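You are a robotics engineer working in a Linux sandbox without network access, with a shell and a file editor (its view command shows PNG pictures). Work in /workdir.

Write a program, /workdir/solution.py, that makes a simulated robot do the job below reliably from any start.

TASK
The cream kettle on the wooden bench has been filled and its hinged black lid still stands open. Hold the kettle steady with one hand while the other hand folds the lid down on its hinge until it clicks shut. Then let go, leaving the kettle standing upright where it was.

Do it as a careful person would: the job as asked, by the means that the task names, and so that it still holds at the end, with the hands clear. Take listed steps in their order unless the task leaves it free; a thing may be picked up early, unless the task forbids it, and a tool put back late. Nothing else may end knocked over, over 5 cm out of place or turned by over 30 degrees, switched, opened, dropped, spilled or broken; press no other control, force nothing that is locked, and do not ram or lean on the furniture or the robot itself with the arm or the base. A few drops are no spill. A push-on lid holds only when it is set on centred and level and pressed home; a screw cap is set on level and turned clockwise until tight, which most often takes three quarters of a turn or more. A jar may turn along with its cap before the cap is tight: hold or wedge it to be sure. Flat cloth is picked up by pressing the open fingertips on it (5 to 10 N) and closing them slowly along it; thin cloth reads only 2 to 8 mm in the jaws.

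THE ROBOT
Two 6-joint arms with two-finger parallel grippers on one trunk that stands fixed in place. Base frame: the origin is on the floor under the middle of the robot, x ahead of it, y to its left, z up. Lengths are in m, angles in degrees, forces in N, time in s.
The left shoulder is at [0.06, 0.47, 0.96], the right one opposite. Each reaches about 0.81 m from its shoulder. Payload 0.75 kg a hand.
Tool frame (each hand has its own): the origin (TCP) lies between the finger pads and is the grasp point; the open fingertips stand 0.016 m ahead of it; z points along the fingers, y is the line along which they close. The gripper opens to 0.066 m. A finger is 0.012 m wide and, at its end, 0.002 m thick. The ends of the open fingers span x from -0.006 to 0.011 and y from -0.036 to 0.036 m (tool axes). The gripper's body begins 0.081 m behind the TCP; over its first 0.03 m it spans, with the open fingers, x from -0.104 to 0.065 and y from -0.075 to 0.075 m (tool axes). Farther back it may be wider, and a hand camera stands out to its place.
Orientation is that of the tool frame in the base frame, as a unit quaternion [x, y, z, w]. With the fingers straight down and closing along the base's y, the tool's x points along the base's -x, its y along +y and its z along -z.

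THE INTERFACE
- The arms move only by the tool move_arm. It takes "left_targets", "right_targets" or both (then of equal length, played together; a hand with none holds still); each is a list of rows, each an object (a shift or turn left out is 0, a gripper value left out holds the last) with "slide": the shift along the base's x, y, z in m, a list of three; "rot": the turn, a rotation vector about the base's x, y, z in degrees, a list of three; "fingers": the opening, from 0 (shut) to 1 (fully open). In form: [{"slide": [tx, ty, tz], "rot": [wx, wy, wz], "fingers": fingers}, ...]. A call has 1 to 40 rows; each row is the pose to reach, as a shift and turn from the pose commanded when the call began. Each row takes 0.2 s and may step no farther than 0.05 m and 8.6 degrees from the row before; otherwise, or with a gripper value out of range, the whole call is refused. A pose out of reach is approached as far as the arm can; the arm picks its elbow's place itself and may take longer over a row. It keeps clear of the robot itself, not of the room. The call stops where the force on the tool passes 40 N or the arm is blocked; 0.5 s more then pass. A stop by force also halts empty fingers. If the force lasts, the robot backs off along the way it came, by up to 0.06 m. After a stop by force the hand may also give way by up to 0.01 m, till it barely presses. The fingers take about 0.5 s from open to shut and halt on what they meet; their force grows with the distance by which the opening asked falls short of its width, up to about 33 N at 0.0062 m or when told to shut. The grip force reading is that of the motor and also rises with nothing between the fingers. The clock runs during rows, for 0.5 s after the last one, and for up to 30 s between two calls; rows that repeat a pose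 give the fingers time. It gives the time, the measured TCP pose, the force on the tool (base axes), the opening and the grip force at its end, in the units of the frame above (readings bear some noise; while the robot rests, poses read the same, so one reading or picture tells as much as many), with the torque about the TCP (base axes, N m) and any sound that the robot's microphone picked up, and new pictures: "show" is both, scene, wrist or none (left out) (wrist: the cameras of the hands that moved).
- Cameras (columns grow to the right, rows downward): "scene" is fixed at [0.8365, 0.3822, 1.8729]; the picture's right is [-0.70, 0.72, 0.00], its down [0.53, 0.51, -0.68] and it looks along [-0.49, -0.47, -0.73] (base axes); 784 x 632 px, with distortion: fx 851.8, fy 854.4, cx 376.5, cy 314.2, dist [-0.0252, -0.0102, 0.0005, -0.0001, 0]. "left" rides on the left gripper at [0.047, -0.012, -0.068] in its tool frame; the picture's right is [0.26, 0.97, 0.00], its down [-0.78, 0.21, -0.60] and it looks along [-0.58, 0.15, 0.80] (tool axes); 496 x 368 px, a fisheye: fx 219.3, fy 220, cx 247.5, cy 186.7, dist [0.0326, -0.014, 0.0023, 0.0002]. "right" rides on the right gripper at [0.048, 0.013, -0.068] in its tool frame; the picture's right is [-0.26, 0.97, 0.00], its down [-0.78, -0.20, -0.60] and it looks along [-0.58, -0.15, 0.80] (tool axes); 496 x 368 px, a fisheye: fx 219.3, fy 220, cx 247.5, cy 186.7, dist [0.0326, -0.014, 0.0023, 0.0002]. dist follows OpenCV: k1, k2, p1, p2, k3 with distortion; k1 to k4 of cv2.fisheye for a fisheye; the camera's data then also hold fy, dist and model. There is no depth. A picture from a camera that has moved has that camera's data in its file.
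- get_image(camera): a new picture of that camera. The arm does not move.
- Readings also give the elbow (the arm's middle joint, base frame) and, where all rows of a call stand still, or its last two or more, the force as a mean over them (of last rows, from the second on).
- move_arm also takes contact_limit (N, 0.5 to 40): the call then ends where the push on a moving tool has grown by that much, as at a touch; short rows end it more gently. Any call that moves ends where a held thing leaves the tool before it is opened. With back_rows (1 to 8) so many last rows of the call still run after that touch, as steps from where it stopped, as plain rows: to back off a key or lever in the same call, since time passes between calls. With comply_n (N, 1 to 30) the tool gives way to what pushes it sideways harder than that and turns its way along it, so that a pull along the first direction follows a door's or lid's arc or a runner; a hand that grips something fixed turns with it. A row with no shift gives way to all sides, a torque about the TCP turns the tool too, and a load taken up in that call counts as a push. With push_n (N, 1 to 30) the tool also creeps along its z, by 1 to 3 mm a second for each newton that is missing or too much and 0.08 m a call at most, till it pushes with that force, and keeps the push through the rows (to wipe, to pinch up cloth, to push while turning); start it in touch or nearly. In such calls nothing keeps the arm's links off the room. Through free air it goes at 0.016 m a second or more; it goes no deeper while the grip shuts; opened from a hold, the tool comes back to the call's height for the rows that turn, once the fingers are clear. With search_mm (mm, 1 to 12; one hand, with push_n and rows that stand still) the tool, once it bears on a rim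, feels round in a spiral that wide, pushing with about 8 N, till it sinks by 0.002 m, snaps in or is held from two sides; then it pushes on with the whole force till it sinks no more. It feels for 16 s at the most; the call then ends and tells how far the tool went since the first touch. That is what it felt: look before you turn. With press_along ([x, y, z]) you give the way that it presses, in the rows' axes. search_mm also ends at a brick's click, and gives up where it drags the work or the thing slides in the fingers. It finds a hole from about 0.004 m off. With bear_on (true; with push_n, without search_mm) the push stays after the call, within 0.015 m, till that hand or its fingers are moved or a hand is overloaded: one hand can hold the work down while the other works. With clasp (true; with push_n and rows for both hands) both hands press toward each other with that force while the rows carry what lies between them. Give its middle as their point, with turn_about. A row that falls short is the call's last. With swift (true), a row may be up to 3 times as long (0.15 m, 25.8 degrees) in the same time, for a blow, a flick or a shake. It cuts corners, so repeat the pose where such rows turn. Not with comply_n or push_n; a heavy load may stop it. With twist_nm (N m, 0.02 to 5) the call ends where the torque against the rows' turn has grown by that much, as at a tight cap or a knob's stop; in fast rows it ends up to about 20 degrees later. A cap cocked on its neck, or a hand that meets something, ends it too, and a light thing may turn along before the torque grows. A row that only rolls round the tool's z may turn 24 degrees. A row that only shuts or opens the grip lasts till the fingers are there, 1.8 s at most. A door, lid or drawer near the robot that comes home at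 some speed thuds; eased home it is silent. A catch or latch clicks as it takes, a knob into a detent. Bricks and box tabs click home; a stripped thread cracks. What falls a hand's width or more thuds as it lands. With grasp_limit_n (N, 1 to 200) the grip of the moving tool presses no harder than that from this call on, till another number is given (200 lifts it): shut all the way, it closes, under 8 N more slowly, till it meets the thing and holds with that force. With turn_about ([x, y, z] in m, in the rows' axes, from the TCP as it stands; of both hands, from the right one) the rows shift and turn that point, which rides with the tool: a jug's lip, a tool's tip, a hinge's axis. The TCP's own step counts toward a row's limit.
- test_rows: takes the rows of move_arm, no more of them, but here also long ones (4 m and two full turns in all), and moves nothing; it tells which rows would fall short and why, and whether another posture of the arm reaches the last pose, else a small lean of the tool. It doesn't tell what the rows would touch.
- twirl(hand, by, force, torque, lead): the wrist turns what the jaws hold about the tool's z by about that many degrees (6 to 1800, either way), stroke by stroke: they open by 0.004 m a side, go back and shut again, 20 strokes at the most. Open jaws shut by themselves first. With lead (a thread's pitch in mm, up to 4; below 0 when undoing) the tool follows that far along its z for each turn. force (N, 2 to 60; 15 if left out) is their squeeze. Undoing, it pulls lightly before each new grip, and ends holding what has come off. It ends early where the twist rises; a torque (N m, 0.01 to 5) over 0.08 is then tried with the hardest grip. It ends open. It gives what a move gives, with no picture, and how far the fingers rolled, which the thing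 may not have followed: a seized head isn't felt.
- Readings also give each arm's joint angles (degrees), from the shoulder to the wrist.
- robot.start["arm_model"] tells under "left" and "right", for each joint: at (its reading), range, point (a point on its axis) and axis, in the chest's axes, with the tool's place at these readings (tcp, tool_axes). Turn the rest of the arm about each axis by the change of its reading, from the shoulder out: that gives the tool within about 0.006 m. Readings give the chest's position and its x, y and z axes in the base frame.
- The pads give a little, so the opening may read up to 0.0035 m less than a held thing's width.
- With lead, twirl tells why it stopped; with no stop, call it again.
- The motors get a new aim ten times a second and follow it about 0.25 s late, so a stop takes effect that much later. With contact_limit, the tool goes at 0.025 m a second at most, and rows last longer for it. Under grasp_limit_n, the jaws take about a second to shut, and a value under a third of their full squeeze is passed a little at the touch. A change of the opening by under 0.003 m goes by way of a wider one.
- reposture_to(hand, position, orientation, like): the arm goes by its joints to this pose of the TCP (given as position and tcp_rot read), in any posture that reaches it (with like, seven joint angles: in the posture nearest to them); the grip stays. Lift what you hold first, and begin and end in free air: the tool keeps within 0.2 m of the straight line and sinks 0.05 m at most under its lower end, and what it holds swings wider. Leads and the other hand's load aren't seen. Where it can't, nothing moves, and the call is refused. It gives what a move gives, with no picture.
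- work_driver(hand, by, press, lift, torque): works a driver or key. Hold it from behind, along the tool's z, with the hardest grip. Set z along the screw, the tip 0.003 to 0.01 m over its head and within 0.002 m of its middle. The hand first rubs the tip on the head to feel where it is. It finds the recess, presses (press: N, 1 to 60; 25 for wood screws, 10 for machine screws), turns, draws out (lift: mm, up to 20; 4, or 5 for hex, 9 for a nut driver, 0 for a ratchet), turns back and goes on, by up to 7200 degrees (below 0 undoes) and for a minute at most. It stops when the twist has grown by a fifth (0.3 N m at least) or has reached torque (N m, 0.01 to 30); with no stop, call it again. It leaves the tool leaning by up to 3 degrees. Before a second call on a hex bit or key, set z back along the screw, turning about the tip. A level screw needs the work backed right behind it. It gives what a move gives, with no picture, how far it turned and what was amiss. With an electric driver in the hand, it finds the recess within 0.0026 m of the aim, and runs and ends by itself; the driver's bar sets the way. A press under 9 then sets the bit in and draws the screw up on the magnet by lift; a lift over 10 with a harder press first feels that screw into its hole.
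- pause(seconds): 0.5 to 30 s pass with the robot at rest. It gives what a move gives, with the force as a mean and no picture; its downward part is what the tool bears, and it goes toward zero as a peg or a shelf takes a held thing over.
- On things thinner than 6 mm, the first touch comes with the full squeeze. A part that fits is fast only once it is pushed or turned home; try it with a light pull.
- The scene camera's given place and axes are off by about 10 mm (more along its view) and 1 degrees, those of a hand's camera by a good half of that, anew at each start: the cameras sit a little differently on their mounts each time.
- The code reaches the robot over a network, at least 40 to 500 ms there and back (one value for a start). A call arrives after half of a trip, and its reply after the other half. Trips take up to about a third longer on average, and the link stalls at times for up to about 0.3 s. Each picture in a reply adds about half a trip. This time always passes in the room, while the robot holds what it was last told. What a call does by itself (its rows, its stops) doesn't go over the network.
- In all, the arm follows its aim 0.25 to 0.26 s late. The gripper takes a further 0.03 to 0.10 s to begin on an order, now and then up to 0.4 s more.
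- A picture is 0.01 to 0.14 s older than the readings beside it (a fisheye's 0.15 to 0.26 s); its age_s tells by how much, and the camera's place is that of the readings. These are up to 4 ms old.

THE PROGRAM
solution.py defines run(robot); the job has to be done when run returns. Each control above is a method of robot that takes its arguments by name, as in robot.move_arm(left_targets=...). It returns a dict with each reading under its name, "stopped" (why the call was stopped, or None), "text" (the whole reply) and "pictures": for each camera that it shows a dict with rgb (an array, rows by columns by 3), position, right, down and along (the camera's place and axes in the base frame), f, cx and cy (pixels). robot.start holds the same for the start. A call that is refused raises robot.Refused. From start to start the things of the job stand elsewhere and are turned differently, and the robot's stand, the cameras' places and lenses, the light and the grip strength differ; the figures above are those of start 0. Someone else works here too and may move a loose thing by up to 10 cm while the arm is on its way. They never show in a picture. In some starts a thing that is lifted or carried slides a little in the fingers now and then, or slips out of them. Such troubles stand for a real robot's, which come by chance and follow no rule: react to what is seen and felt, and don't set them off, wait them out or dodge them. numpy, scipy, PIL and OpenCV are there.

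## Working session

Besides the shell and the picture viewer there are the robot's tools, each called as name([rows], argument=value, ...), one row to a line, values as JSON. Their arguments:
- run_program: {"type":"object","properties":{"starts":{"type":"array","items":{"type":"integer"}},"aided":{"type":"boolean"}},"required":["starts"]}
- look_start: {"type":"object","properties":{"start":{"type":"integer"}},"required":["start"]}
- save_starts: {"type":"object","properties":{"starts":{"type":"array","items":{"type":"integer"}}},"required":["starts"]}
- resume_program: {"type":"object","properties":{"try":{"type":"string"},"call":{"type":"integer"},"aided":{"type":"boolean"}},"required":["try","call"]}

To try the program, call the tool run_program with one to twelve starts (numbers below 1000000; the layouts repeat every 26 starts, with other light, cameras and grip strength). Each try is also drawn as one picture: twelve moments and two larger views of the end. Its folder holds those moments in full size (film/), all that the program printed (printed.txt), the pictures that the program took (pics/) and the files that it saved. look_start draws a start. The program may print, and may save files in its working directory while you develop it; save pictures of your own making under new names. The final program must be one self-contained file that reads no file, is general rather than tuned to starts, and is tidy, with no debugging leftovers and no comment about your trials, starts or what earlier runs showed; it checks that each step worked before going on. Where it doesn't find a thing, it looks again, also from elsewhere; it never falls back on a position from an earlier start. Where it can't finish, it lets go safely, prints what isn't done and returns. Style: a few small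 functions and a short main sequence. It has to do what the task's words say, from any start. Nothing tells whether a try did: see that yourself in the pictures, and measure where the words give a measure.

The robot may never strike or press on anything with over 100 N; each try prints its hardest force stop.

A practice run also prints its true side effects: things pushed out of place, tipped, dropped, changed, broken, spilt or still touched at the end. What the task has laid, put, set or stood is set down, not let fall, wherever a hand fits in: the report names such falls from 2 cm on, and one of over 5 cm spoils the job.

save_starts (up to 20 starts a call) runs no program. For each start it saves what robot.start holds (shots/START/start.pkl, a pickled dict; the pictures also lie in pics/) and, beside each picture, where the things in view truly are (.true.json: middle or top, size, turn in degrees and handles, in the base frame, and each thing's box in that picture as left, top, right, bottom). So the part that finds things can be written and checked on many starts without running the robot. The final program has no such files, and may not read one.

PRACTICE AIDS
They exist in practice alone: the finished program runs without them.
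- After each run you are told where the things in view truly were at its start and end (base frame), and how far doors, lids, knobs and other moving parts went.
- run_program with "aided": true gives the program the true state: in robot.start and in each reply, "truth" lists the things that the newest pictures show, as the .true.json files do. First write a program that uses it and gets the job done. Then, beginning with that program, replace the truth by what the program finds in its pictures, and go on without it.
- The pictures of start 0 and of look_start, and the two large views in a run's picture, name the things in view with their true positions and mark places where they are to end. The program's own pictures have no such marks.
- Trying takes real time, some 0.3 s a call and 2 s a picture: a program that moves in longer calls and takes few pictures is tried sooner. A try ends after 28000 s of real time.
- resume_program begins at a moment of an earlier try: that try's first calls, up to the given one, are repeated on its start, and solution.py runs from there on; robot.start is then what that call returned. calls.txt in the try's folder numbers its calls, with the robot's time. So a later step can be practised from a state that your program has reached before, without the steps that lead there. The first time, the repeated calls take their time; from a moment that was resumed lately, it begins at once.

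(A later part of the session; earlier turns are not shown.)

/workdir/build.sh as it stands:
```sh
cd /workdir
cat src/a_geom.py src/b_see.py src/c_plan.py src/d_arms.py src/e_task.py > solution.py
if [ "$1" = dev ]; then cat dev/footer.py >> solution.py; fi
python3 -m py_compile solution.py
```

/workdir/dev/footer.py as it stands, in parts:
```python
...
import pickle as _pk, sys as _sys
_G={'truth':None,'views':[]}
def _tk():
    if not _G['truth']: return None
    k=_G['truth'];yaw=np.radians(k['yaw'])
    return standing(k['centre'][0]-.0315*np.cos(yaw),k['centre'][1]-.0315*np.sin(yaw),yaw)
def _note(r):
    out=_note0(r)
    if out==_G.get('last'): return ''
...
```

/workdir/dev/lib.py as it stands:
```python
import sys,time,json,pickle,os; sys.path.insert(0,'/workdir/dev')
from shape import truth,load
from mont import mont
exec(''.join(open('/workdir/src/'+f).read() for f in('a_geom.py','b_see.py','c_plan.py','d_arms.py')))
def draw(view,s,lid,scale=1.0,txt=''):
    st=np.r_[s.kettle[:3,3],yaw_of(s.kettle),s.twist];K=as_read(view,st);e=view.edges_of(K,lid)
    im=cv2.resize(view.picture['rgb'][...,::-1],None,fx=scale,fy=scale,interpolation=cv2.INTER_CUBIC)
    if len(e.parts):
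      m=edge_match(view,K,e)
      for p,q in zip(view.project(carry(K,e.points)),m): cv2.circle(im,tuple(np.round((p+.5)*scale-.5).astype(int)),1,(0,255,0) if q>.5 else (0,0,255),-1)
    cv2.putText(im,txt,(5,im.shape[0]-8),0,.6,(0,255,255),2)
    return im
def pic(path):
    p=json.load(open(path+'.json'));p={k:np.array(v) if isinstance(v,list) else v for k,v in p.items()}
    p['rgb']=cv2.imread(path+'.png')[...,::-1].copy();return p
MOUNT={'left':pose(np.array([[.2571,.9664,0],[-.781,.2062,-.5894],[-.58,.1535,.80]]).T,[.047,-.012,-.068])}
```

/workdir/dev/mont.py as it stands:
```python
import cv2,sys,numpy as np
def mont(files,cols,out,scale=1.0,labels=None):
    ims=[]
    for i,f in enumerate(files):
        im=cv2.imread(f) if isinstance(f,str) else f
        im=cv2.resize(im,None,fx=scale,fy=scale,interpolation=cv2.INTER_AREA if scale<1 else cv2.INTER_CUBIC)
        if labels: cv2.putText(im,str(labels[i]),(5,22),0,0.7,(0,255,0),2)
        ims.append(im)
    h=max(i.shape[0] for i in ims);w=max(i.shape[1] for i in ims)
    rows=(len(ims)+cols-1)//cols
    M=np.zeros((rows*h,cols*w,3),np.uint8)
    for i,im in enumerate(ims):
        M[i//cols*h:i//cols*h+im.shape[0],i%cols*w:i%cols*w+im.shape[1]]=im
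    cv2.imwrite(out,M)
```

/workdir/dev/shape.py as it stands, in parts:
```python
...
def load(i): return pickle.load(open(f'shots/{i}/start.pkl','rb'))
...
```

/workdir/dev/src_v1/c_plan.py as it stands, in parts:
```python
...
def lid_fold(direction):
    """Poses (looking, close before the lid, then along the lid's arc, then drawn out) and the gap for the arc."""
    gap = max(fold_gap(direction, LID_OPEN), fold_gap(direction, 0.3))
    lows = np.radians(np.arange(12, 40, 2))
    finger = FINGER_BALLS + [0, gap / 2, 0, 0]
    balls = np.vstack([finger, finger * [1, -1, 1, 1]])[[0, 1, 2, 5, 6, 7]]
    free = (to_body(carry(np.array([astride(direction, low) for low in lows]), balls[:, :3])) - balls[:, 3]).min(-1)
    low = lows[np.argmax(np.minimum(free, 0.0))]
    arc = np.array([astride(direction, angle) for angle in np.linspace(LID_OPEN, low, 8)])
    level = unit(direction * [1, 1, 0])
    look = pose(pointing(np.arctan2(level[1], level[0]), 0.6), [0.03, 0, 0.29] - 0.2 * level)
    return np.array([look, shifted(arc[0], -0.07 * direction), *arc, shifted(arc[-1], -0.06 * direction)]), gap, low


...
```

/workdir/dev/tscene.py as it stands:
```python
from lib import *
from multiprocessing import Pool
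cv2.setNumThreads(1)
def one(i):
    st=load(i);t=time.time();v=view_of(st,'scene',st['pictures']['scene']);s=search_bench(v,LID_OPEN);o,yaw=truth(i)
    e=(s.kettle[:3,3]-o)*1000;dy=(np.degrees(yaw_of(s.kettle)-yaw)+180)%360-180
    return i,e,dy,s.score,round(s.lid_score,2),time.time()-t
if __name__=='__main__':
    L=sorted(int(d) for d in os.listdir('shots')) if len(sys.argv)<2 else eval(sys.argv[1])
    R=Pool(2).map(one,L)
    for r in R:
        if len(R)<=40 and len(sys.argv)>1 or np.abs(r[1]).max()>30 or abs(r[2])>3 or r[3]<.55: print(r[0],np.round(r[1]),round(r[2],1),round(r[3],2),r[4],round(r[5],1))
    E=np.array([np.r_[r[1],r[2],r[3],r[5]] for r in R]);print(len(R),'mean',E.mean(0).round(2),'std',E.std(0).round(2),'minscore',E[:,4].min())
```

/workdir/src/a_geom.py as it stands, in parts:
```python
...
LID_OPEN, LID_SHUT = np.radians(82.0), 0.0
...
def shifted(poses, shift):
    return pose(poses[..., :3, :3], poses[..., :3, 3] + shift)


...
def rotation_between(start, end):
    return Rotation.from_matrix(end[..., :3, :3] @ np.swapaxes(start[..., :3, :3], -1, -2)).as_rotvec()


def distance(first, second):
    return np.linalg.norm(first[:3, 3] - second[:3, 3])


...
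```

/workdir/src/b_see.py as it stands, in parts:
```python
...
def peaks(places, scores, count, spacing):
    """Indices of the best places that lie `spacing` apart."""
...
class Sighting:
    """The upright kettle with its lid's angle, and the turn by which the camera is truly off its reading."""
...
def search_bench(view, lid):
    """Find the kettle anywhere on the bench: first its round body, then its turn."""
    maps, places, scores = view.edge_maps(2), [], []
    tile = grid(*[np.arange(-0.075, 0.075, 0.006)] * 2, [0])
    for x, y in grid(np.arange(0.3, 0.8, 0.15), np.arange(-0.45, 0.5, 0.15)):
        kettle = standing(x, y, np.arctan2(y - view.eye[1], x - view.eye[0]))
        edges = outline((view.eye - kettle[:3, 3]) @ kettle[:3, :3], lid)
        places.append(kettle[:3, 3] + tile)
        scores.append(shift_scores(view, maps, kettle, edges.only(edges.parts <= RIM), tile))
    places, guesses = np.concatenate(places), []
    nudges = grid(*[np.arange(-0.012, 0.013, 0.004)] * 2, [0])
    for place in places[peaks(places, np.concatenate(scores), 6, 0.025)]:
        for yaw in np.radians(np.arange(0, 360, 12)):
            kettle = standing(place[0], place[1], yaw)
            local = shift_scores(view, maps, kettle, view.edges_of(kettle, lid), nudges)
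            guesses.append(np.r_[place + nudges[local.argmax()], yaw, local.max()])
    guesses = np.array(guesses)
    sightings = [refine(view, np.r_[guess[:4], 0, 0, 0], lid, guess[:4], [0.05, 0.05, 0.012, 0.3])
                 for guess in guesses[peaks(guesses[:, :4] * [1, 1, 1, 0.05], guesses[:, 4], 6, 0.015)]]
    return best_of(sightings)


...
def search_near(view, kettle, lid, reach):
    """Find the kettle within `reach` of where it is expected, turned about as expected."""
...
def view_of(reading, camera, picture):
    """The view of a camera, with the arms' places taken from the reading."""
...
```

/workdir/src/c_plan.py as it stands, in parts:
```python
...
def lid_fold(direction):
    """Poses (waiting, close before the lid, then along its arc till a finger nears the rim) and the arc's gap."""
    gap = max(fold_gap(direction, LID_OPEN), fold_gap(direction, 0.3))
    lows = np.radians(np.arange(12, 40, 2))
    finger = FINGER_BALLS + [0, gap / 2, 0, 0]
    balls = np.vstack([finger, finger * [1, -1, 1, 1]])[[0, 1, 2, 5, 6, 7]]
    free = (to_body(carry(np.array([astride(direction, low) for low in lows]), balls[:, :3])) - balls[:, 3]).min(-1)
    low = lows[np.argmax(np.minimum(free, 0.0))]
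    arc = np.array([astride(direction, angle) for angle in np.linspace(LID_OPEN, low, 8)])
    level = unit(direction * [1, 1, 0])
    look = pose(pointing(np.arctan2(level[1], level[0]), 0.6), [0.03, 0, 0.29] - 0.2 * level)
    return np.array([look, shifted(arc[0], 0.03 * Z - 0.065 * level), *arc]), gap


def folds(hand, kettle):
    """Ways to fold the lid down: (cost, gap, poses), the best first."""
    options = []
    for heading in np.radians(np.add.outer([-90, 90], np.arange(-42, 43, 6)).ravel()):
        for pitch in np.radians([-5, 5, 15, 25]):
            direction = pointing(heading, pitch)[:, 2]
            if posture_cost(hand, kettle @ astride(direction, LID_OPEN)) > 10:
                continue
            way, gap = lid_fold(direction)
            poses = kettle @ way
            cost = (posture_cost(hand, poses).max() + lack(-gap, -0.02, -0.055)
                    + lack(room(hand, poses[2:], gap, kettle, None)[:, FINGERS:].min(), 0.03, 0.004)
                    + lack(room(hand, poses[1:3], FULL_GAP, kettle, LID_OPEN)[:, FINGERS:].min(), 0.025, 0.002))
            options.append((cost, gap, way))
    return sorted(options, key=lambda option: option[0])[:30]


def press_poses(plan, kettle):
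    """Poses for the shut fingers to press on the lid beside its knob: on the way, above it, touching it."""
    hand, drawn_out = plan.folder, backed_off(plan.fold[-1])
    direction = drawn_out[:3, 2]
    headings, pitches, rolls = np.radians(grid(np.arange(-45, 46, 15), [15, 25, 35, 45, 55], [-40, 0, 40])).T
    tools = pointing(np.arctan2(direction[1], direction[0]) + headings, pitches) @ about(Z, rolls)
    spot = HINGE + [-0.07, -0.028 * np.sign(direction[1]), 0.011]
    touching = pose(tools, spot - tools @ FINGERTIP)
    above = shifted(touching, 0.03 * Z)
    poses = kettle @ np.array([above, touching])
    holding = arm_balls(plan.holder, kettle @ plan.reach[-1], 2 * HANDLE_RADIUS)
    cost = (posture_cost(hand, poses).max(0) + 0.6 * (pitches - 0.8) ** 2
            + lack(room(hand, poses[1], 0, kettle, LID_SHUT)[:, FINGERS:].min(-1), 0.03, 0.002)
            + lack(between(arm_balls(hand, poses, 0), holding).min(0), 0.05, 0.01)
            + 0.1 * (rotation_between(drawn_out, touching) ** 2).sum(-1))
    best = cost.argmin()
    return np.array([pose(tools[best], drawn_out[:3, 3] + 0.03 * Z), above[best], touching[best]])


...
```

```bash
cd /workdir && python3 - <<'E'
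p='dev/footer.py';s=open(p).read()
s=s.replace("_G={'truth':None,'views':[]}\n","""_G={'truth':None,'views':[]}
_print=print;_log=open('log.txt','w')
def print(*a):
    _print(*a,file=_log,flush=True)
    t=' '.join(map(str,a))
    if t.startswith(('Trouble','Done','Not done','The lid')) or 'STOP' in t: _print(t[:200])
""")
open(p,'w').write(s)
E
sh build.sh dev
cat > dev/brief.py <<'E'
import sys,glob,re
for d in sorted(sum((glob.glob(f'/workdir/runs/{a}*') for a in sys.argv[1:]),[]),key=lambda d:(d.split('/')[-1][:3],int(d.split('start')[1]))):
    L=open(d+'/log.txt').read().splitlines()
    sc=[m.group(1)[0]+m.group(2)[1:]+('/'+m.group(4)[1:] if m.group(3)=='82' else 's') for l in L if (m:=re.search(r'v\d+ (\w+) .*sc=([\d.]+) lid=(\d+):([\d.]+)',l))]
    lids=[m.group(1) for l in L if (m:=re.search(r' lid (-?[\d.]+)',l))];lids=[x for i,x in enumerate(lids) if i==0 or abs(float(x)-float(lids[i-1]))>.5]
    F=max(sum(float(x)**2 for x in f.split())**.5 for l in L for f in re.findall(r'F=\[([^\]]*)\]',l))
    E=max(sum(float(x)**2 for x in f.split())**.5 for l in L if ':get_ready' not in l and ':tried' not in l for f in re.findall(r' e=\[([^\]]*)\]',l))
    tilt=max([int(x) for l in L for x in re.findall(r'tilt(\d+)',l)] or [0])
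    g=[re.search(r'g=([\d.]+)',l).group(1) for l in L if 'take_handle.s' in l]
    print(d.split('/')[-1],' '.join(sc),'\n    lid',' '.join(f'{float(x):.0f}' for x in lids),f'Fmax={F:.0f} emax={E:.0f} tilt={tilt} grip={g}',[l[8:] for l in L if l.startswith('pressed')],[re.search(r'HEARD (\S+)',l).group(1)+'@'+re.search(r':(\S+)',l).group(1) for l in L if 'HEARD' in l],L[-1][:30])
E
```

```text
(no output)
```

run_program(starts=[0,5,6,7,8,11,12,13,14,15], aided=true)

```text
start 0: the program ran to its end; ended at 94 s after 64 calls; force stops 0; side effects: none; picture: runs/010_start0/film.png
truly, at the start (base frame, m): kettle middle [0.466, -0.013, 0.978], turned -176.0 degrees; kettle lid middle [0.444, -0.015, 1.136], turned to 81.8 degrees (shut 0.0, open 82.0)
truly, at the end (base frame, m): kettle middle [0.466, -0.013, 0.978], turned -176.0 degrees; kettle lid middle [0.494, -0.012, 1.079], turned to -0.0 degrees (shut 0.0, open 82.0)
truly, parts that move: kettle lid turns from 0 (shut) to 82 (open) degrees: 81.8 at the start, -0 to 82 on the way, -0 at the end; kettle switch turns from 0 (shut) to 14 (open) degrees: 0 at the start, 0 to 0 on the way, 0 at the end; bakers bench drawer slides from 0 (shut) to 352 (open) mm: 0 at the start, 0 to 0 on the way, 0 at the end
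Done: the lid is shut.

start 5: the program ran to its end; ended at 86 s after 58 calls; force stops 0; side effects: none; picture: runs/010_start5/film.png
truly, at the start (base frame, m): kettle middle [0.444, -0.014, 0.978], turned -110.0 degrees; kettle lid middle [0.438, -0.034, 1.136], turned to 81.8 degrees (shut 0.0, open 82.0); egg middle [0.595, 0.35, 0.901], turned 110.0 degrees; pastry brush middle [0.62, -0.465, 0.885], turned 90.0 degrees
truly, at the end (base frame, m): kettle middle [0.445, -0.013, 0.978], turned -109.0 degrees; kettle lid middle [0.455, 0.013, 1.079], turned to -0.0 degrees (shut 0.0, open 82.0); egg middle [0.595, 0.35, 0.901], turned 110.0 degrees; pastry brush middle [0.62, -0.465, 0.885], turned 90.0 degrees
truly, parts that move: kettle lid turns from 0 (shut) to 82 (open) degrees: 81.8 at the start, -0 to 81.8 on the way, -0 at the end; kettle switch turns from 0 (shut) to 14 (open) degrees: 0 at the start, 0 to 0 on the way, 0 at the end; bakers bench drawer slides from 0 (shut) to 352 (open) mm: 0 at the start, 0 to 0 on the way, 0 at the end
Done: the lid is shut.

start 6: the program ran to its end; ended at 86 s after 58 calls; force stops 0; side effects: none; picture: runs/010_start6/film.png
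truly, at the start (base frame, m): kettle middle [0.458, -0.07, 0.978], turned 140.0 degrees; kettle lid middle [0.441, -0.056, 1.136], turned to 81.8 degrees (shut 0.0, open 82.0)
truly, at the end (base frame, m): kettle middle [0.459, -0.069, 0.978], turned 139.0 degrees; kettle lid middle [0.479, -0.088, 1.079], turned to -0.0 degrees (shut 0.0, open 82.0)
truly, parts that move: kettle lid turns from 0 (shut) to 82 (open) degrees: 81.8 at the start, -0 to 81.9 on the way, -0 at the end; kettle switch turns from 0 (shut) to 14 (open) degrees: 0 at the start, 0 to 0 on the way, 0 at the end; bakers bench drawer slides from 0 (shut) to 352 (open) mm: 0 at the start, 0 to 0 on the way, 0 at the end
The lid is shut; the kettle is not seen where it was.

start 7: the program ran to its end; ended at 90 s after 58 calls; force stops 0; side effects: none; picture: runs/010_start7/film.png
truly, at the start (base frame, m): kettle middle [0.521, 0.098, 0.978], turned -114.0 degrees; kettle lid middle [0.513, 0.078, 1.136], turned to 81.8 degrees (shut 0.0, open 82.0)
truly, at the end (base frame, m): kettle middle [0.524, 0.098, 0.978], turned -112.0 degrees; kettle lid middle [0.535, 0.123, 1.079], turned to -0.0 degrees (shut 0.0, open 82.0)
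truly, parts that move: kettle lid turns from 0 (shut) to 82 (open) degrees: 81.8 at the start, -0 to 81.9 on the way, -0 at the end; kettle switch turns from 0 (shut) to 14 (open) degrees: 0 at the start, 0 to 0 on the way, 0 at the end; bakers bench drawer slides from 0 (shut) to 352 (open) mm: 0 at the start, 0 to 0 on the way, 0 at the end
Done: the lid is shut.

start 8: the program ran to its end; ended at 90 s after 56 calls; force stops 0; side effects: none; picture: runs/010_start8/film.png
truly, at the start (base frame, m): kettle middle [0.478, 0.059, 0.978], turned -90.0 degrees; kettle lid middle [0.478, 0.037, 1.136], turned to 81.8 degrees (shut 0.0, open 82.0); pastry brush middle [0.62, -0.515, 0.885], turned 90.0 degrees; egg middle [0.595, 0.3, 0.901], turned 110.0 degrees
truly, at the end (base frame, m): kettle middle [0.478, 0.059, 0.978], turned -91.0 degrees; kettle lid middle [0.479, 0.087, 1.079], turned to -0.0 degrees (shut 0.0, open 82.0); pastry brush middle [0.62, -0.515, 0.885], turned 90.0 degrees; egg middle [0.595, 0.3, 0.901], turned 110.0 degrees
truly, parts that move: kettle lid turns from 0 (shut) to 82 (open) degrees: 81.8 at the start, -0 to 81.8 on the way, -0 at the end; kettle switch turns from 0 (shut) to 14 (open) degrees: 0 at the start, 0 to 0 on the way, 0 at the end; bakers bench drawer slides from 0 (shut) to 352 (open) mm: 0 at the start, 0 to 0 on the way, 0 at the end
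The lid is shut; the kettle is not seen where it was.

start 11: the program ran to its end; ended at 97 s after 58 calls; force stops 0; side effects: none; picture: runs/010_start11/film.png
truly, at the start (base frame, m): kettle middle [0.448, 0.049, 0.978], turned 125.0 degrees; kettle lid middle [0.435, 0.066, 1.136], turned to 81.8 degrees (shut 0.0, open 82.0)
truly, at the end (base frame, m): kettle middle [0.45, 0.049, 0.978], turned 123.0 degrees; kettle lid middle [0.465, 0.025, 1.079], turned to -0.0 degrees (shut 0.0, open 82.0)
truly, parts that move: kettle lid turns from 0 (shut) to 82 (open) degrees: 81.8 at the start, -0 to 81.9 on the way, -0 at the end; kettle switch turns from 0 (shut) to 14 (open) degrees: 0 at the start, 0 to 0 on the way, 0 at the end; bakers bench drawer slides from 0 (shut) to 352 (open) mm: 0 at the start, 0 to 0 on the way, 0 at the end
Done: the lid is shut.

start 12: the program ran to its end; ended at 87 s after 58 calls; force stops 0; side effects: none; picture: runs/010_start12/film.png
truly, at the start (base frame, m): kettle middle [0.448, -0.067, 0.978], turned -98.0 degrees; kettle lid middle [0.445, -0.089, 1.136], turned to 81.8 degrees (shut 0.0, open 82.0)
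truly, at the end (base frame, m): kettle middle [0.448, -0.067, 0.978], turned -98.0 degrees; kettle lid middle [0.452, -0.039, 1.079], turned to -0.0 degrees (shut 0.0, open 82.0)
truly, parts that move: kettle lid turns from 0 (shut) to 82 (open) degrees: 81.8 at the start, -0 to 81.8 on the way, -0 at the end; kettle switch turns from 0 (shut) to 14 (open) degrees: 0 at the start, 0 to 0 on the way, 0 at the end; bakers bench drawer slides from 0 (shut) to 352 (open) mm: 0 at the start, 0 to 0 on the way, 0 at the end
Done: the lid is shut.

start 13: the program ran to its end; ended at 91 s after 60 calls; force stops 0; side effects: none; picture: runs/010_start13/film.png
truly, at the start (base frame, m): kettle middle [0.465, -0.02, 0.978], turned 69.0 degrees; kettle lid middle [0.472, 0.001, 1.136], turned to 81.8 degrees (shut 0.0, open 82.0); egg middle [0.645, 0.35, 0.901], turned 110.0 degrees
truly, at the end (base frame, m): kettle middle [0.462, -0.02, 0.978], turned 71.0 degrees; kettle lid middle [0.453, -0.046, 1.079], turned to -0.0 degrees (shut 0.0, open 82.0)
truly, parts that move: kettle lid turns from 0 (shut) to 82 (open) degrees: 81.8 at the start, -0 to 81.8 on the way, -0 at the end; kettle switch turns from 0 (shut) to 14 (open) degrees: 0 at the start, 0 to 0 on the way, 0 at the end; bakers bench drawer slides from 0 (shut) to 352 (open) mm: 0 at the start, 0 to 0 on the way, 0 at the end
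Done: the lid is shut.

start 14: the program ran to its end; ended at 91 s after 67 calls; force stops 0; side effects: none; picture: runs/010_start14/film.png
truly, at the start (base frame, m): kettle middle [0.454, 0.109, 0.978], turned 160.0 degrees; kettle lid middle [0.434, 0.115, 1.136], turned to 81.8 degrees (shut 0.0, open 82.0); kettle switch middle [0.464, 0.208, 0.902], turned to 0.0 degrees (shut 0.0, open 14.0); egg middle [0.595, 0.35, 0.901], turned 110.0 degrees; pastry brush middle [0.62, -0.465, 0.885], turned 90.0 degrees
truly, at the end (base frame, m): kettle middle [0.455, 0.111, 0.978], turned 158.0 degrees; kettle lid middle [0.481, 0.1, 1.079], turned to -0.0 degrees (shut 0.0, open 82.0); kettle switch middle [0.469, 0.21, 0.902], turned to 0.0 degrees (shut 0.0, open 14.0); egg middle [0.595, 0.35, 0.901], turned 110.0 degrees; pastry brush middle [0.62, -0.465, 0.885], turned 90.0 degrees
truly, parts that move: kettle lid turns from 0 (shut) to 82 (open) degrees: 81.8 at the start, -0 to 81.8 on the way, -0 at the end; kettle switch turns from 0 (shut) to 14 (open) degrees: 0 at the start, 0 to 0 on the way, 0 at the end; bakers bench drawer slides from 0 (shut) to 352 (open) mm: 0 at the start, 0 to 0 on the way, 0 at the end
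Done: the lid is shut.

start 15: the program ran to its end; ended at 84 s after 56 calls; force stops 0; side effects: none; picture: runs/010_start15/film.png
truly, at the start (base frame, m): kettle middle [0.362, -0.021, 0.978], turned -85.0 degrees; kettle lid middle [0.364, -0.043, 1.136], turned to 81.8 degrees (shut 0.0, open 82.0); pastry brush middle [0.62, -0.515, 0.885], turned 90.0 degrees
truly, at the end (base frame, m): kettle middle [0.364, -0.021, 0.978], turned -84.0 degrees; kettle lid middle [0.361, 0.007, 1.079], turned to -0.0 degrees (shut 0.0, open 82.0); pastry brush middle [0.62, -0.515, 0.885], turned 90.0 degrees; egg middle [0.595, 0.3, 0.901], turned 110.0 degrees
truly, parts that move: kettle lid turns from 0 (shut) to 82 (open) degrees: 81.8 at the start, -0 to 81.8 on the way, -0 at the end; kettle switch turns from 0 (shut) to 14 (open) degrees: 0 at the start, 0 to 0 on the way, 0 at the end; bakers bench drawer slides from 0 (shut) to 352 (open) mm: 0 at the start, 0 to 0 on the way, 0 at the end
Done: the lid is shut.
```

```bash
cd /workdir && python3 dev/brief.py 010; grep -h scene runs/010_start6/log.txt runs/010_start8/log.txt; cat > dev/showm.py <<'E'
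# showm.py run:view ...: stored fits on the pictures
from lib import *
ims=[]
for a in sys.argv[1:]:
    run,i=a.split(':');v=pickle.load(open(f'runs/{run}/views.pkl','rb'))[int(i)]
    view=view_of(v['reading'],v['camera'],v['picture']);s=max(v['calls'],key=lambda c:c[3]['score'])[3]
    ims.append(draw(view,Sighting(**s),s['lid'],1.2 if v['camera']!='scene' else 1.0,f"{a} {s['score']:.2f}"))
mont(ims,min(3,len(ims)),'dev/m1.png')
E
OMP_NUM_THREADS=1 python3 dev/showm.py 010_start6:-1 010_start8:-1
```

```text
010_start0 s.78/.73 s.78/.75 l.72/.59 l.66/.47 l.61/.48 r.70/.58 r.62s r.44/.57 r.58/.04 r.66s s.72s 
    lid 82 61 54 45 39 34 26 23 19 12 5 -0 9 10 -0 Fmax=35 emax=25 tilt=0 grip=['0.0214'] ['[-0.001  -0.003   0.0096]'] ['click@fold_lid.c', 'click@check_lid_down'] Done: the lid is shut.
010_start5 s.77/.87 s.77/.86 r.64/.60 r.66/.61 r.63/.51 l.60/.53 l.47s l.63/.56 l.44/.03 l.50s s.75s 
    lid 82 49 41 30 20 11 12 -0 Fmax=27 emax=17 tilt=0 grip=['0.0189'] ['[0.001  0.0006 0.0041]'] ['click@fold_lid.c'] Done: the lid is shut.
010_start6 s.70/.65 s.70/.67 l.62/.62 l.67/.67 l.68/.66 r.64/.60 r.49s r.65/.72 r.47/.15 r.54s s.56s 
    lid 82 76 50 41 31 24 16 13 10 -0 Fmax=22 emax=15 tilt=0 grip=['0.0173'] ['[0.0006 0.0006 0.016 ]'] ['click@fold_lid.c'] The lid is shut; the kettle is
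010_start7 s.80/.88 s.79/.87 r.65/.59 r.67/.60 r.65/.54 l.66/.75 l.55s l.62/.57 l.44/.19 l.58s s.75s 
    lid 82 75 44 37 27 19 11 8 -0 Fmax=21 emax=19 tilt=0 grip=['0.0202'] ['[ 0.0001 -0.0021 -0.0006]'] ['click@fold_lid.c'] Done: the lid is shut.
010_start8 s.73/.84 s.73/.84 r.69/.64 r.64/.57 r.61/.52 l.68/.76 l.51s l.61/.56 l.46/.06 l.53s s.62s 
    lid 82 81 65 46 37 28 20 12 14 -0 Fmax=24 emax=16 tilt=0 grip=['0.02'] ['[ 0.0007 -0.0009 -0.0009]'] ['click@fold_lid.c'] The lid is shut; the kettle is
010_start11 s.62/.56 s.62/.56 l.63/.76 l.65/.64 l.61/.62 r.69/.57 r.59s r.56/.40 r.57/.16 r.65s s.60s 
    lid 82 77 51 43 34 25 15 18 -0 Fmax=26 emax=18 tilt=0 grip=['0.0194'] ['[ 0.0008 -0.     -0.0022]'] ['click@fold_lid.c'] Done: the lid is shut.
010_start12 s.62/.47 s.62/.45 r.64/.58 r.64/.59 r.67/.47 l.71/.74 l.54s l.63/.53 l.48/.05 l.59s s.64s 
    lid 82 81 51 42 32 23 14 17 -0 Fmax=28 emax=16 tilt=0 grip=['0.0199'] ['[ 0.0015 -0.0003 -0.0044]'] ['click@fold_lid.c'] Done: the lid is shut.
010_start13 s.75/.88 s.83/.86 l.70/.57 l.64/.51 l.60/.34 r.72/.81 r.54s r.66/.62 r.46/.04 r.60s s.65s 
    lid 82 79 52 42 32 23 13 16 -0 Fmax=27 emax=16 tilt=0 grip=['0.0224'] ['[0.0027 0.0005 0.0016]'] ['click@fold_lid.c'] Done: the lid is shut.
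010_start14 s.72/.70 s.72/.71 l.70/.61 l.66/.71 l.67/.72 r.69/.58 r.61s r.45/.45 r.54/.01 r.65s s.72s 
    lid 82 77 60 51 42 36 28 24 20 12 2 -0 Fmax=28 emax=22 tilt=0 grip=['0.0197'] ['[ 0.0031 -0.0012  0.0061]'] ['click@fold_lid.c'] Done: the lid is shut.
010_start15 s.77/.87 s.77/.86 r.67/.60 r.65/.58 r.66/.52 l.66/.72 l.52s l.66/.64 l.41/.05 l.57s s.74s 
    lid 82 78 47 38 27 20 12 11 -0 Fmax=20 emax=16 tilt=0 grip=['0.0201'] ['[ 0.0013 -0.0008 -0.0014]'] ['click@fold_lid.c'] Done: the lid is shut.
      v0 scene search_bench err=[-24  -4  -3] dyaw=0.0 tw=[0.4 0.5 0. ] sc=0.70 lid=82:0.65
      v1 scene search_bench err=[-26  -2  -3] dyaw=0.2 tw=[0.5 0.6 0. ] sc=0.70 lid=82:0.67
      v8 scene search_bench err=[ -6 -15  -2] dyaw=-8.9 tw=[-0.2 -0.4  0. ] sc=0.56 lid=0:0.60
      v0 scene search_bench err=[ -3 -15  -4] dyaw=0.0 tw=[-0.1  0.4  0. ] sc=0.73 lid=82:0.84
      v1 scene search_bench err=[ -2 -14  -4] dyaw=-0.2 tw=[-0.   0.4  0. ] sc=0.73 lid=82:0.84
      v8 scene search_bench err=[ 0 -1 -7] dyaw=-10.1 tw=[ 0.7  0.2 -0. ] sc=0.62 lid=0:0.71
```

View /workdir/dev/m1.png

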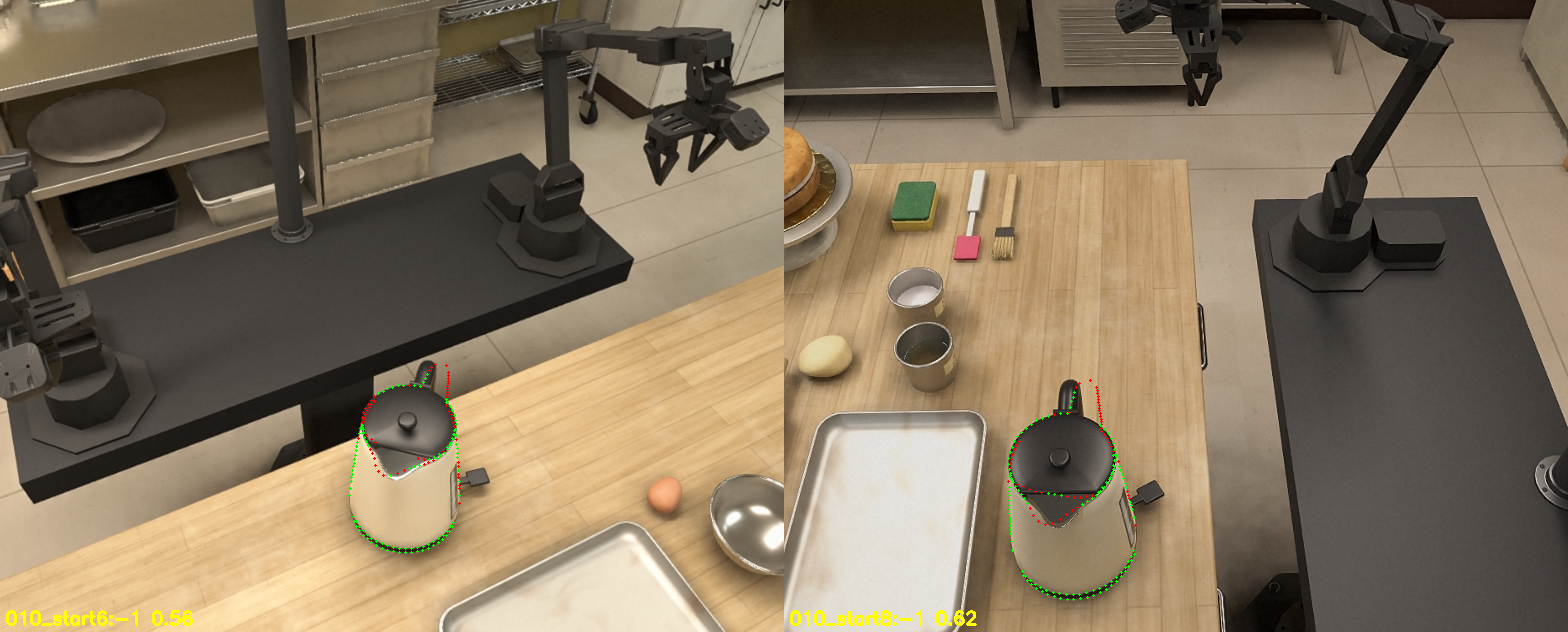

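```bash
cd /workdir && sed -n '/take_handle.s/,/check_lid_down/p' runs/010_start0/log.txt | cut -c1-150; echo; sed -n '/take_handle.s/,/check_lid_down/p' runs/010_start6/log.txt | grep -A30 -E "search_near|HEARD" | grep -E "search|press|HEARD"| cut -c1-150;  sed -n '/take_handle.s/,/check_lid_down/p' runs/010_start14/log.txt | grep -E "search|press|HEARD"| cut -c1-150; OMP_NUM_THREADS=1 python3 dev/showm.py 010_start0:5 010_start0:6 010_start6:6 010_start14:5 010_start14:6 010_start11:6
```

```text
t= 29.6 L738:take_handle.s l e=[1 0 0] r=0.2 F=[-7 14  0] g=0.0214
      v5 right search_near err=[ 2 -3 -3] dyaw=0.6 tw=[-0.7  3.9  1.5] sc=0.70 lid=82:0.58
      v5 right search_near err=[ 7 -6 -3] dyaw=0.8 tw=[-1.   3.5  0.6] sc=0.62 lid=0:0.20
t= 32.7 L749:fold_lid.c r e=[ 0 -1  0] r=0.4 F=[6 1 7] g=0.066
t= 33.8 L749:fold_lid.c r e=[1 0 0] r=0.5 F=[6 0 6] g=0.066
t= 34.9 L749:fold_lid.c r e=[-2  0  1] r=0.2 F=[ 3 -1  6] g=0.066
t= 36.0 L749:fold_lid.c r e=[1 1 1] r=0.2 F=[3 0 6] g=0.066
t= 37.1 L749:fold_lid.c r e=[ 0  1 -1] r=0.2 F=[4 0 6] g=0.066
t= 38.2 L749:fold_lid.c r e=[0 0 1] r=0.2 F=[3 0 6] g=0.066
t= 39.2 L749:fold_lid.c r e=[1 1 0] r=0.4 F=[ 2 -1  5] g=0.066
      v6 right search_near err=[13 27 -7] dyaw=1.0 tw=[ 1.6  2.2 -1.3] sc=0.44 lid=82:0.57
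t= 41.4 L752:fold_lid.c r e=[ 0  0 -5] r=0.6 F=[-16  -8  -3] g=0.066
t= 42.7 L752:fold_lid.c r e=[-1  0  0] r=0.3 F=[-16  -8  -3] g=0.066
t= 44.0 L752:fold_lid.c r e=[0 0 0] r=0.2 F=[-17  -9  -2] g=0.066
t= 45.2 L752:fold_lid.c r e=[ 1 -1  0] r=0.3 F=[-16 -10  -4] g=0.066
t= 46.5 L752:fold_lid.c r e=[0 0 0] r=0.2 F=[-17 -12  -2] g=0.066 K[0.466, -0.013] -176.0 tilt0 lid 82.0
t= 47.4 L753:fold_lid.c r e=[-2  1  0] r=0.3 F=[-18 -12  -3] g=0.066
t= 48.3 L753:fold_lid.c r e=[-2  1 -1] r=0.2 F=[-13  -7   0] g=0.066 K[0.466, -0.013] -176.0 tilt0 lid 81.5
t= 49.4 L754:fold_lid.s r e=[ 2 -1  1] r=0.2 F=[-16  -9   0] g=0.0281 K[0.466, -0.013] -176.0 tilt0 lid 61.1
t= 50.4 L757:fold_lid r e=[-1  0 -1] r=0.3 F=[-19 -10  -4] g=0.0281 K[0.466, -0.013] -176.0 tilt0 lid 54.1
t= 51.5 L757:fold_lid r e=[ 1  0 -1] r=0.5 F=[-20 -11  -4] g=0.0281 K[0.466, -0.013] -176.0 tilt0 lid 45.3
t= 52.5 L757:fold_lid r e=[1 0 0] r=0.4 F=[-21 -10  -3] g=0.0281 K[0.466, -0.014] -176.0 tilt0 lid 38.9
t= 53.6 L757:fold_lid r e=[-2  0  1] r=0.3 F=[-18 -11  -2] g=0.0281 K[0.466, -0.014] -176.0 tilt0 lid 34.1
t= 54.9 L757:fold_lid r e=[ 1 -1  4] r=0.5 F=[-21 -12   1] g=0.0276 K[0.466, -0.014] -176.0 tilt0 lid 26.5
t= 56.1 L757:fold_lid r e=[ 1 -4 13] r=2.5 F=[ 2 -1 10] g=0.0274 K[0.466, -0.014] -176.0 tilt0 lid 22.7
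t= 57.2 L758:fold_lid.c r e=[ 0  5 -2] r=1.1 F=[20 11 12] g=0.0264 K[0.466, -0.014] -176.0 tilt0 lid 19.4
t= 58.5 L758:fold_lid.c r e=[ 2  2 -9] r=1.4 F=[22 12  9] g=0.0269 K[0.466, -0.014] -176.0 tilt0 lid 12.3
t= 59.8 L758:fold_lid.c r e=[  1   0 -13] r=1.3 F=[23 11  2] g=0.0276 K[0.466, -0.014] -176.0 tilt0 lid 4.8
t= 61.0 L758:fold_lid.c r e=[  2   0 -13] r=1.4 F=[14  6 -4] g=0.0281 HEARD click K[0.466, -0.014] -176.0 tilt0 lid -0.0
t= 62.1 L758:fold_lid.c r e=[ 0 -1  0] r=0.2 F=[21  7 -2] g=0.0281
t= 64.6 L766:press_lid r e=[ 2 -1 -2] r=2.2 F=[ 0  0 -9] g=0.0
t= 66.2 L767:press_lid.c r e=[-8 -3 23] r=2.1 F=[-22 -14 -11] g=0.0
t= 68.1 L767:press_lid.c r e=[ 2 -1 -1] r=0.3 F=[-23 -17  -9] g=0.0
t= 69.2 L768:press_lid.c r e=[ 5  1 -5] r=0.8 F=[25 14 13] g=0.0
t= 70.0 L768:press_lid.c r e=[ 3  0 -5] r=0.3 F=[25 15 10] g=0.0
t= 70.9 L768:press_lid.c r e=[ 1 -1 -5] r=0.6 F=[27 15 10] g=0.0
t= 74.6 L771:press_lid r e=[-2 -2  0] r=0.8 F=[26 14 13] g=0.0
pressed [-0.001  -0.003   0.0096]
t= 75.6 L775:press_lid.c r e=[-5 -2  3] r=0.5 F=[-24 -19 -11] g=0.0 K[0.466, -0.014] -176.0 tilt0 lid 9.1
t= 76.7 L775:press_lid.c r e=[ 0  0 -1] r=0.5 F=[-25 -21 -13] g=0.0 K[0.466, -0.013] -176.0 tilt0 lid 10.5
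t= 79.2 L780:check_lid_down r e=[ 4  9 -7] r=2.4 F=[20  5  6] g=0.0 HEARD click K[0.466, -0.013] -176.0 tilt0 lid -0.0

      v5 right search_near err=[ -2   9 -16] dyaw=0.9 tw=[4.2 4.  0.5] sc=0.64 lid=82:0.60
      v5 right search_near err=[  2   8 -16] dyaw=1.0 tw=[4.  3.5 0. ] sc=0.49 lid=0:0.02
      v6 right search_near err=[ -3  21 -12] dyaw=0.7 tw=[5.1 5.2 0.7] sc=0.65 lid=82:0.72
t= 55.1 L758:fold_lid.c r e=[0 0 1] r=0.1 F=[12  8  1] g=0.0329 HEARD click K[0.458, -0.069] 139.0 tilt0 lid -0.0
t= 58.1 L766:press_lid r e=[-6 -4  8] r=1.2 F=[-8 -7 -8] g=0.0
t= 59.7 L767:press_lid.c r e=[ 0 -1 -3] r=0.9 F=[-9 -9 -6] g=0.0
t= 61.3 L767:press_lid.c r e=[0 0 0] r=0.3 F=[-11  -9  -6] g=0.0
t= 62.5 L768:press_lid.c r e=[2 1 3] r=0.6 F=[3 3 6] g=0.0
t= 63.2 L768:press_lid.c r e=[2 2 2] r=0.9 F=[11  9 12] g=0.0
t= 64.0 L768:press_lid.c r e=[2 1 2] r=0.9 F=[8 6 5] g=0.0
t= 67.6 L771:press_lid r e=[-1 -1  0] r=0.5 F=[12  9 16] g=0.0
pressed [0.0006 0.0006 0.016 ]
t= 68.7 L775:press_lid.c r e=[ -4  -3 -13] r=1.9 F=[-12 -10  -8] g=0.0 K[0.459, -0.069] 139.0 tilt0 lid -0.0
t= 69.7 L775:press_lid.c r e=[ 0 -1 -2] r=0.6 F=[-11 -10  -8] g=0.0
      v5 right search_near err=[-7 -7 10] dyaw=0.8 tw=[-3.5  1.7  0.4] sc=0.69 lid=82:0.58
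      v5 right search_near err=[ -5 -10  10] dyaw=0.9 tw=[-3.9  1.2  0.2] sc=0.61 lid=0:0.20
      v6 right search_near err=[18 -3  5] dyaw=0.8 tw=[ 0.9 -0.8  0.4] sc=0.45 lid=82:0.45
t= 59.2 L758:fold_lid.c r e=[0 1 2] r=0.3 F=[15 13 -1] g=0.029 HEARD click K[0.455, 0.111] 158.0 tilt0 lid -0.0
t= 61.2 L766:press_lid r e=[ 1 -3 -3] r=1.7 F=[-1 -1 -8] g=0.0
t= 62.9 L767:press_lid.c r e=[-4 -6 21] r=1.9 F=[-14 -14  -8] g=0.0
t= 64.7 L767:press_lid.c r e=[-1  0 -2] r=0.5 F=[-17 -19  -9] g=0.0
t= 65.7 L768:press_lid.c r e=[-2  4  2] r=0.5 F=[4 5 7] g=0.0
t= 66.6 L768:press_lid.c r e=[ 1  1 -7] r=0.6 F=[ 8 10  6] g=0.0
t= 67.4 L768:press_lid.c r e=[ 2  0 -7] r=0.8 F=[ 3  1 -1] g=0.0
t= 71.0 L771:press_lid r e=[ 1 -1 -1] r=1.3 F=[16 15 11] g=0.0
pressed [ 0.0031 -0.0012  0.0061]
t= 72.1 L775:press_lid.c r e=[-1 -1 -3] r=0.5 F=[-14 -15  -8] g=0.0
t= 73.1 L775:press_lid.c r e=[-1 -1  4] r=0.4 F=[-18 -19  -9] g=0.0
t= 74.0 L775:press_lid.c r e=[-2  1  0] r=0.4 F=[-17 -18  -9] g=0.0
```

View /workdir/dev/m1.png

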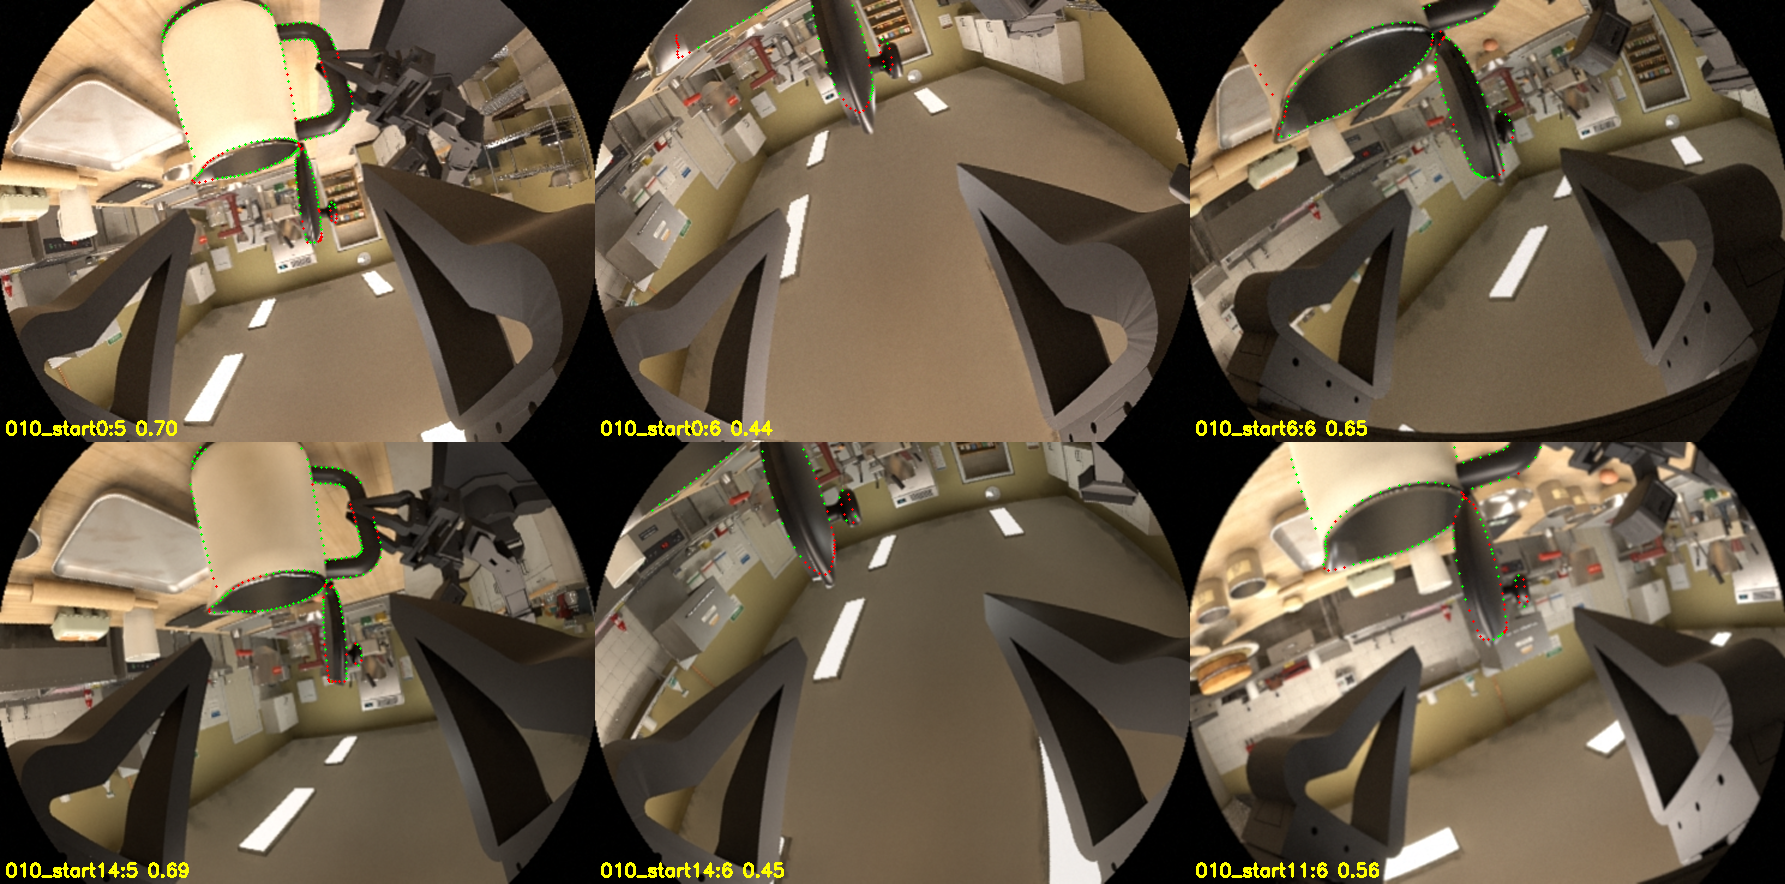

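```bash
cd /workdir && python3 - <<'E'
p='src/c_plan.py';s=open(p).read()
s=s.replace("shifted(arc[0], 0.03 * Z - 0.065 * level)","shifted(arc[0], -0.07 * direction)")
s=s.replace("for pitch in np.radians([-5, 5, 15, 25]):","for pitch in np.radians([15, 20, 25, 30]):")
s=s.replace("[-0.07, -0.028 * np.sign(direction[1]), 0.011]","[-0.064, -0.035 * np.sign(direction[1]), 0.009]")
open(p,'w').write(s)
p='src/b_see.py';s=open(p).read()
s=s.replace("np.arange(0, 360, 12)","np.arange(0, 360, 8)")
s=s.replace("peaks(guesses[:, :4] * [1, 1, 1, 0.05], guesses[:, 4], 6, 0.015)","peaks(guesses[:, :4] * [1, 1, 1, 0.12], guesses[:, 4], 8, 0.015)")
open(p,'w').write(s)
E
OMP_NUM_THREADS=1 python3 dev/tplan.py | cut -c1-21,68-200
```

```text
Traceback (most recent call last):
  File "/workdir/dev/tplan.py", line 13, in <module>
    o,yaw=truth(i);print(f'{i:2d} {np.degrees(yaw):5.0f}',desc(standing(o[0],o[1],yaw)))
                                                          ~~~~^^^^^^^^^^^^^^^^^^^^^^^^^
  File "/workdir/dev/tplan.py", line 9, in desc
    return (f"{p.holder:5s} c={p.cost:.2f} aside={np.degrees(np.arctan2(-z[1],-z[0])):4.0f} pit={np.degrees(np.arcsin(-z[2])):.0f} span={sh.max():.3f} q5={np.degrees(jh[:,4]).min():.0f} q4={np.degrees(abs(jh[:,3])).max():.0f} clr={room(p.holder,K@p.reach[-1],p.gap,K,LID_OPEN,False).min():.3f} | "
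                                                                                                                                                                                                                                                                   ^^^^^
AttributeError: 'Plan' object has no attribute 'gap'
```

```bash
cd /workdir && cat > dev/tshut.py <<'E'
from lib import *
import glob
from multiprocessing import Pool
cv2.setNumThreads(1)
def one(run):
    v=pickle.load(open(run+'/views.pkl','rb'))[-1];view=view_of(v['reading'],v['camera'],v['picture']);K=v['calls'][0][4]
    K0=pickle.load(open(run+'/views.pkl','rb'))[0]['calls'][0][3]['kettle']
    out=run
    for s in(search_bench(view,0.),search_near(view,K0,0.,.02),search_bench(view,LID_OPEN)):
        out+=f" | d0={distance(s.kettle,K0)*1000:3.0f} dyaw={np.degrees(rotation_between(K,s.kettle)[2]):6.1f} {s.score:.2f}/{s.lid_score:.2f}"
    return out
if __name__=='__main__': print('\n'.join(Pool(2).map(one,sorted(glob.glob('runs/010*')+glob.glob('runs/009*')))))
E
OMP_NUM_THREADS=1 python3 dev/tshut.py; OMP_NUM_THREADS=1 python3 dev/tscene.py
```

```text
runs/009_start2 | d0= 13 dyaw=  -0.1 0.78/0.75 | d0=  8 dyaw=  -0.0 0.78/0.73 | d0= 19 dyaw=   0.3 0.60/0.01
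runs/009_start24 | d0=  6 dyaw=   1.1 0.75/0.62 | d0=  7 dyaw=   0.9 0.75/0.64 | d0= 28 dyaw=   1.4 0.62/0.13
runs/009_start3 | d0= 18 dyaw=  -0.6 0.71/0.73 | d0= 16 dyaw=  -0.6 0.71/0.73 | d0= 15 dyaw=  -0.8 0.61/0.25
runs/009_start4 | d0= 15 dyaw=   0.2 0.62/0.32 | d0= 13 dyaw=  -0.0 0.62/0.32 | d0= 23 dyaw=   1.6 0.52/0.03
runs/010_start0 | d0= 23 dyaw=   0.5 0.72/0.72 | d0= 20 dyaw=   0.4 0.73/0.71 | d0= 27 dyaw=   1.4 0.63/0.02
runs/010_start11 | d0= 20 dyaw=   0.2 0.60/0.41 | d0= 18 dyaw=   0.4 0.60/0.40 | d0= 14 dyaw=  -0.8 0.54/0.11
runs/010_start12 | d0= 11 dyaw=   0.8 0.64/0.60 | d0= 11 dyaw=   0.7 0.64/0.60 | d0= 15 dyaw=   0.7 0.54/0.05
runs/010_start13 | d0= 30 dyaw=  -1.0 0.65/0.78 | d0= 13 dyaw=  -1.3 0.69/0.69 | d0= 42 dyaw=  -1.3 0.53/0.08
runs/010_start14 | d0= 22 dyaw=  -0.6 0.72/0.83 | d0= 18 dyaw=  -0.3 0.72/0.81 | d0= 20 dyaw=  -1.2 0.61/0.02
runs/010_start15 | d0= 12 dyaw=   0.6 0.74/0.81 | d0= 12 dyaw=   0.3 0.75/0.81 | d0= 30 dyaw=  -0.3 0.56/0.01
runs/010_start5 | d0= 17 dyaw=  -1.0 0.75/0.81 | d0= 16 dyaw=  -1.1 0.75/0.81 | d0= 30 dyaw=  -0.3 0.58/0.02
runs/010_start6 | d0= 12 dyaw=   0.1 0.66/0.58 | d0= 10 dyaw=   0.2 0.66/0.58 | d0= 32 dyaw=   0.4 0.55/0.01
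runs/010_start7 | d0= 14 dyaw=  -0.6 0.75/0.82 | d0= 14 dyaw=  -1.0 0.76/0.82 | d0= 24 dyaw=   0.3 0.57/0.05
runs/010_start8 | d0= 16 dyaw=  -0.1 0.74/0.81 | d0= 16 dyaw=   0.0 0.73/0.81 | d0= 25 dyaw=   0.8 0.57/0.03
25 [ 8. 31.  3.] 0.2 0.83 0.76 3.5
27 [-33. -26.   0.] -0.2 0.75 0.46 3.8
51 [-34.   9.  -4.] -0.8 0.73 0.8 3.4
60 mean [-5.02  0.33 -1.6  -0.15  0.74  3.74] std [13.88 12.4   7.36  0.83  0.05  0.47] minscore 0.618890330038303
```

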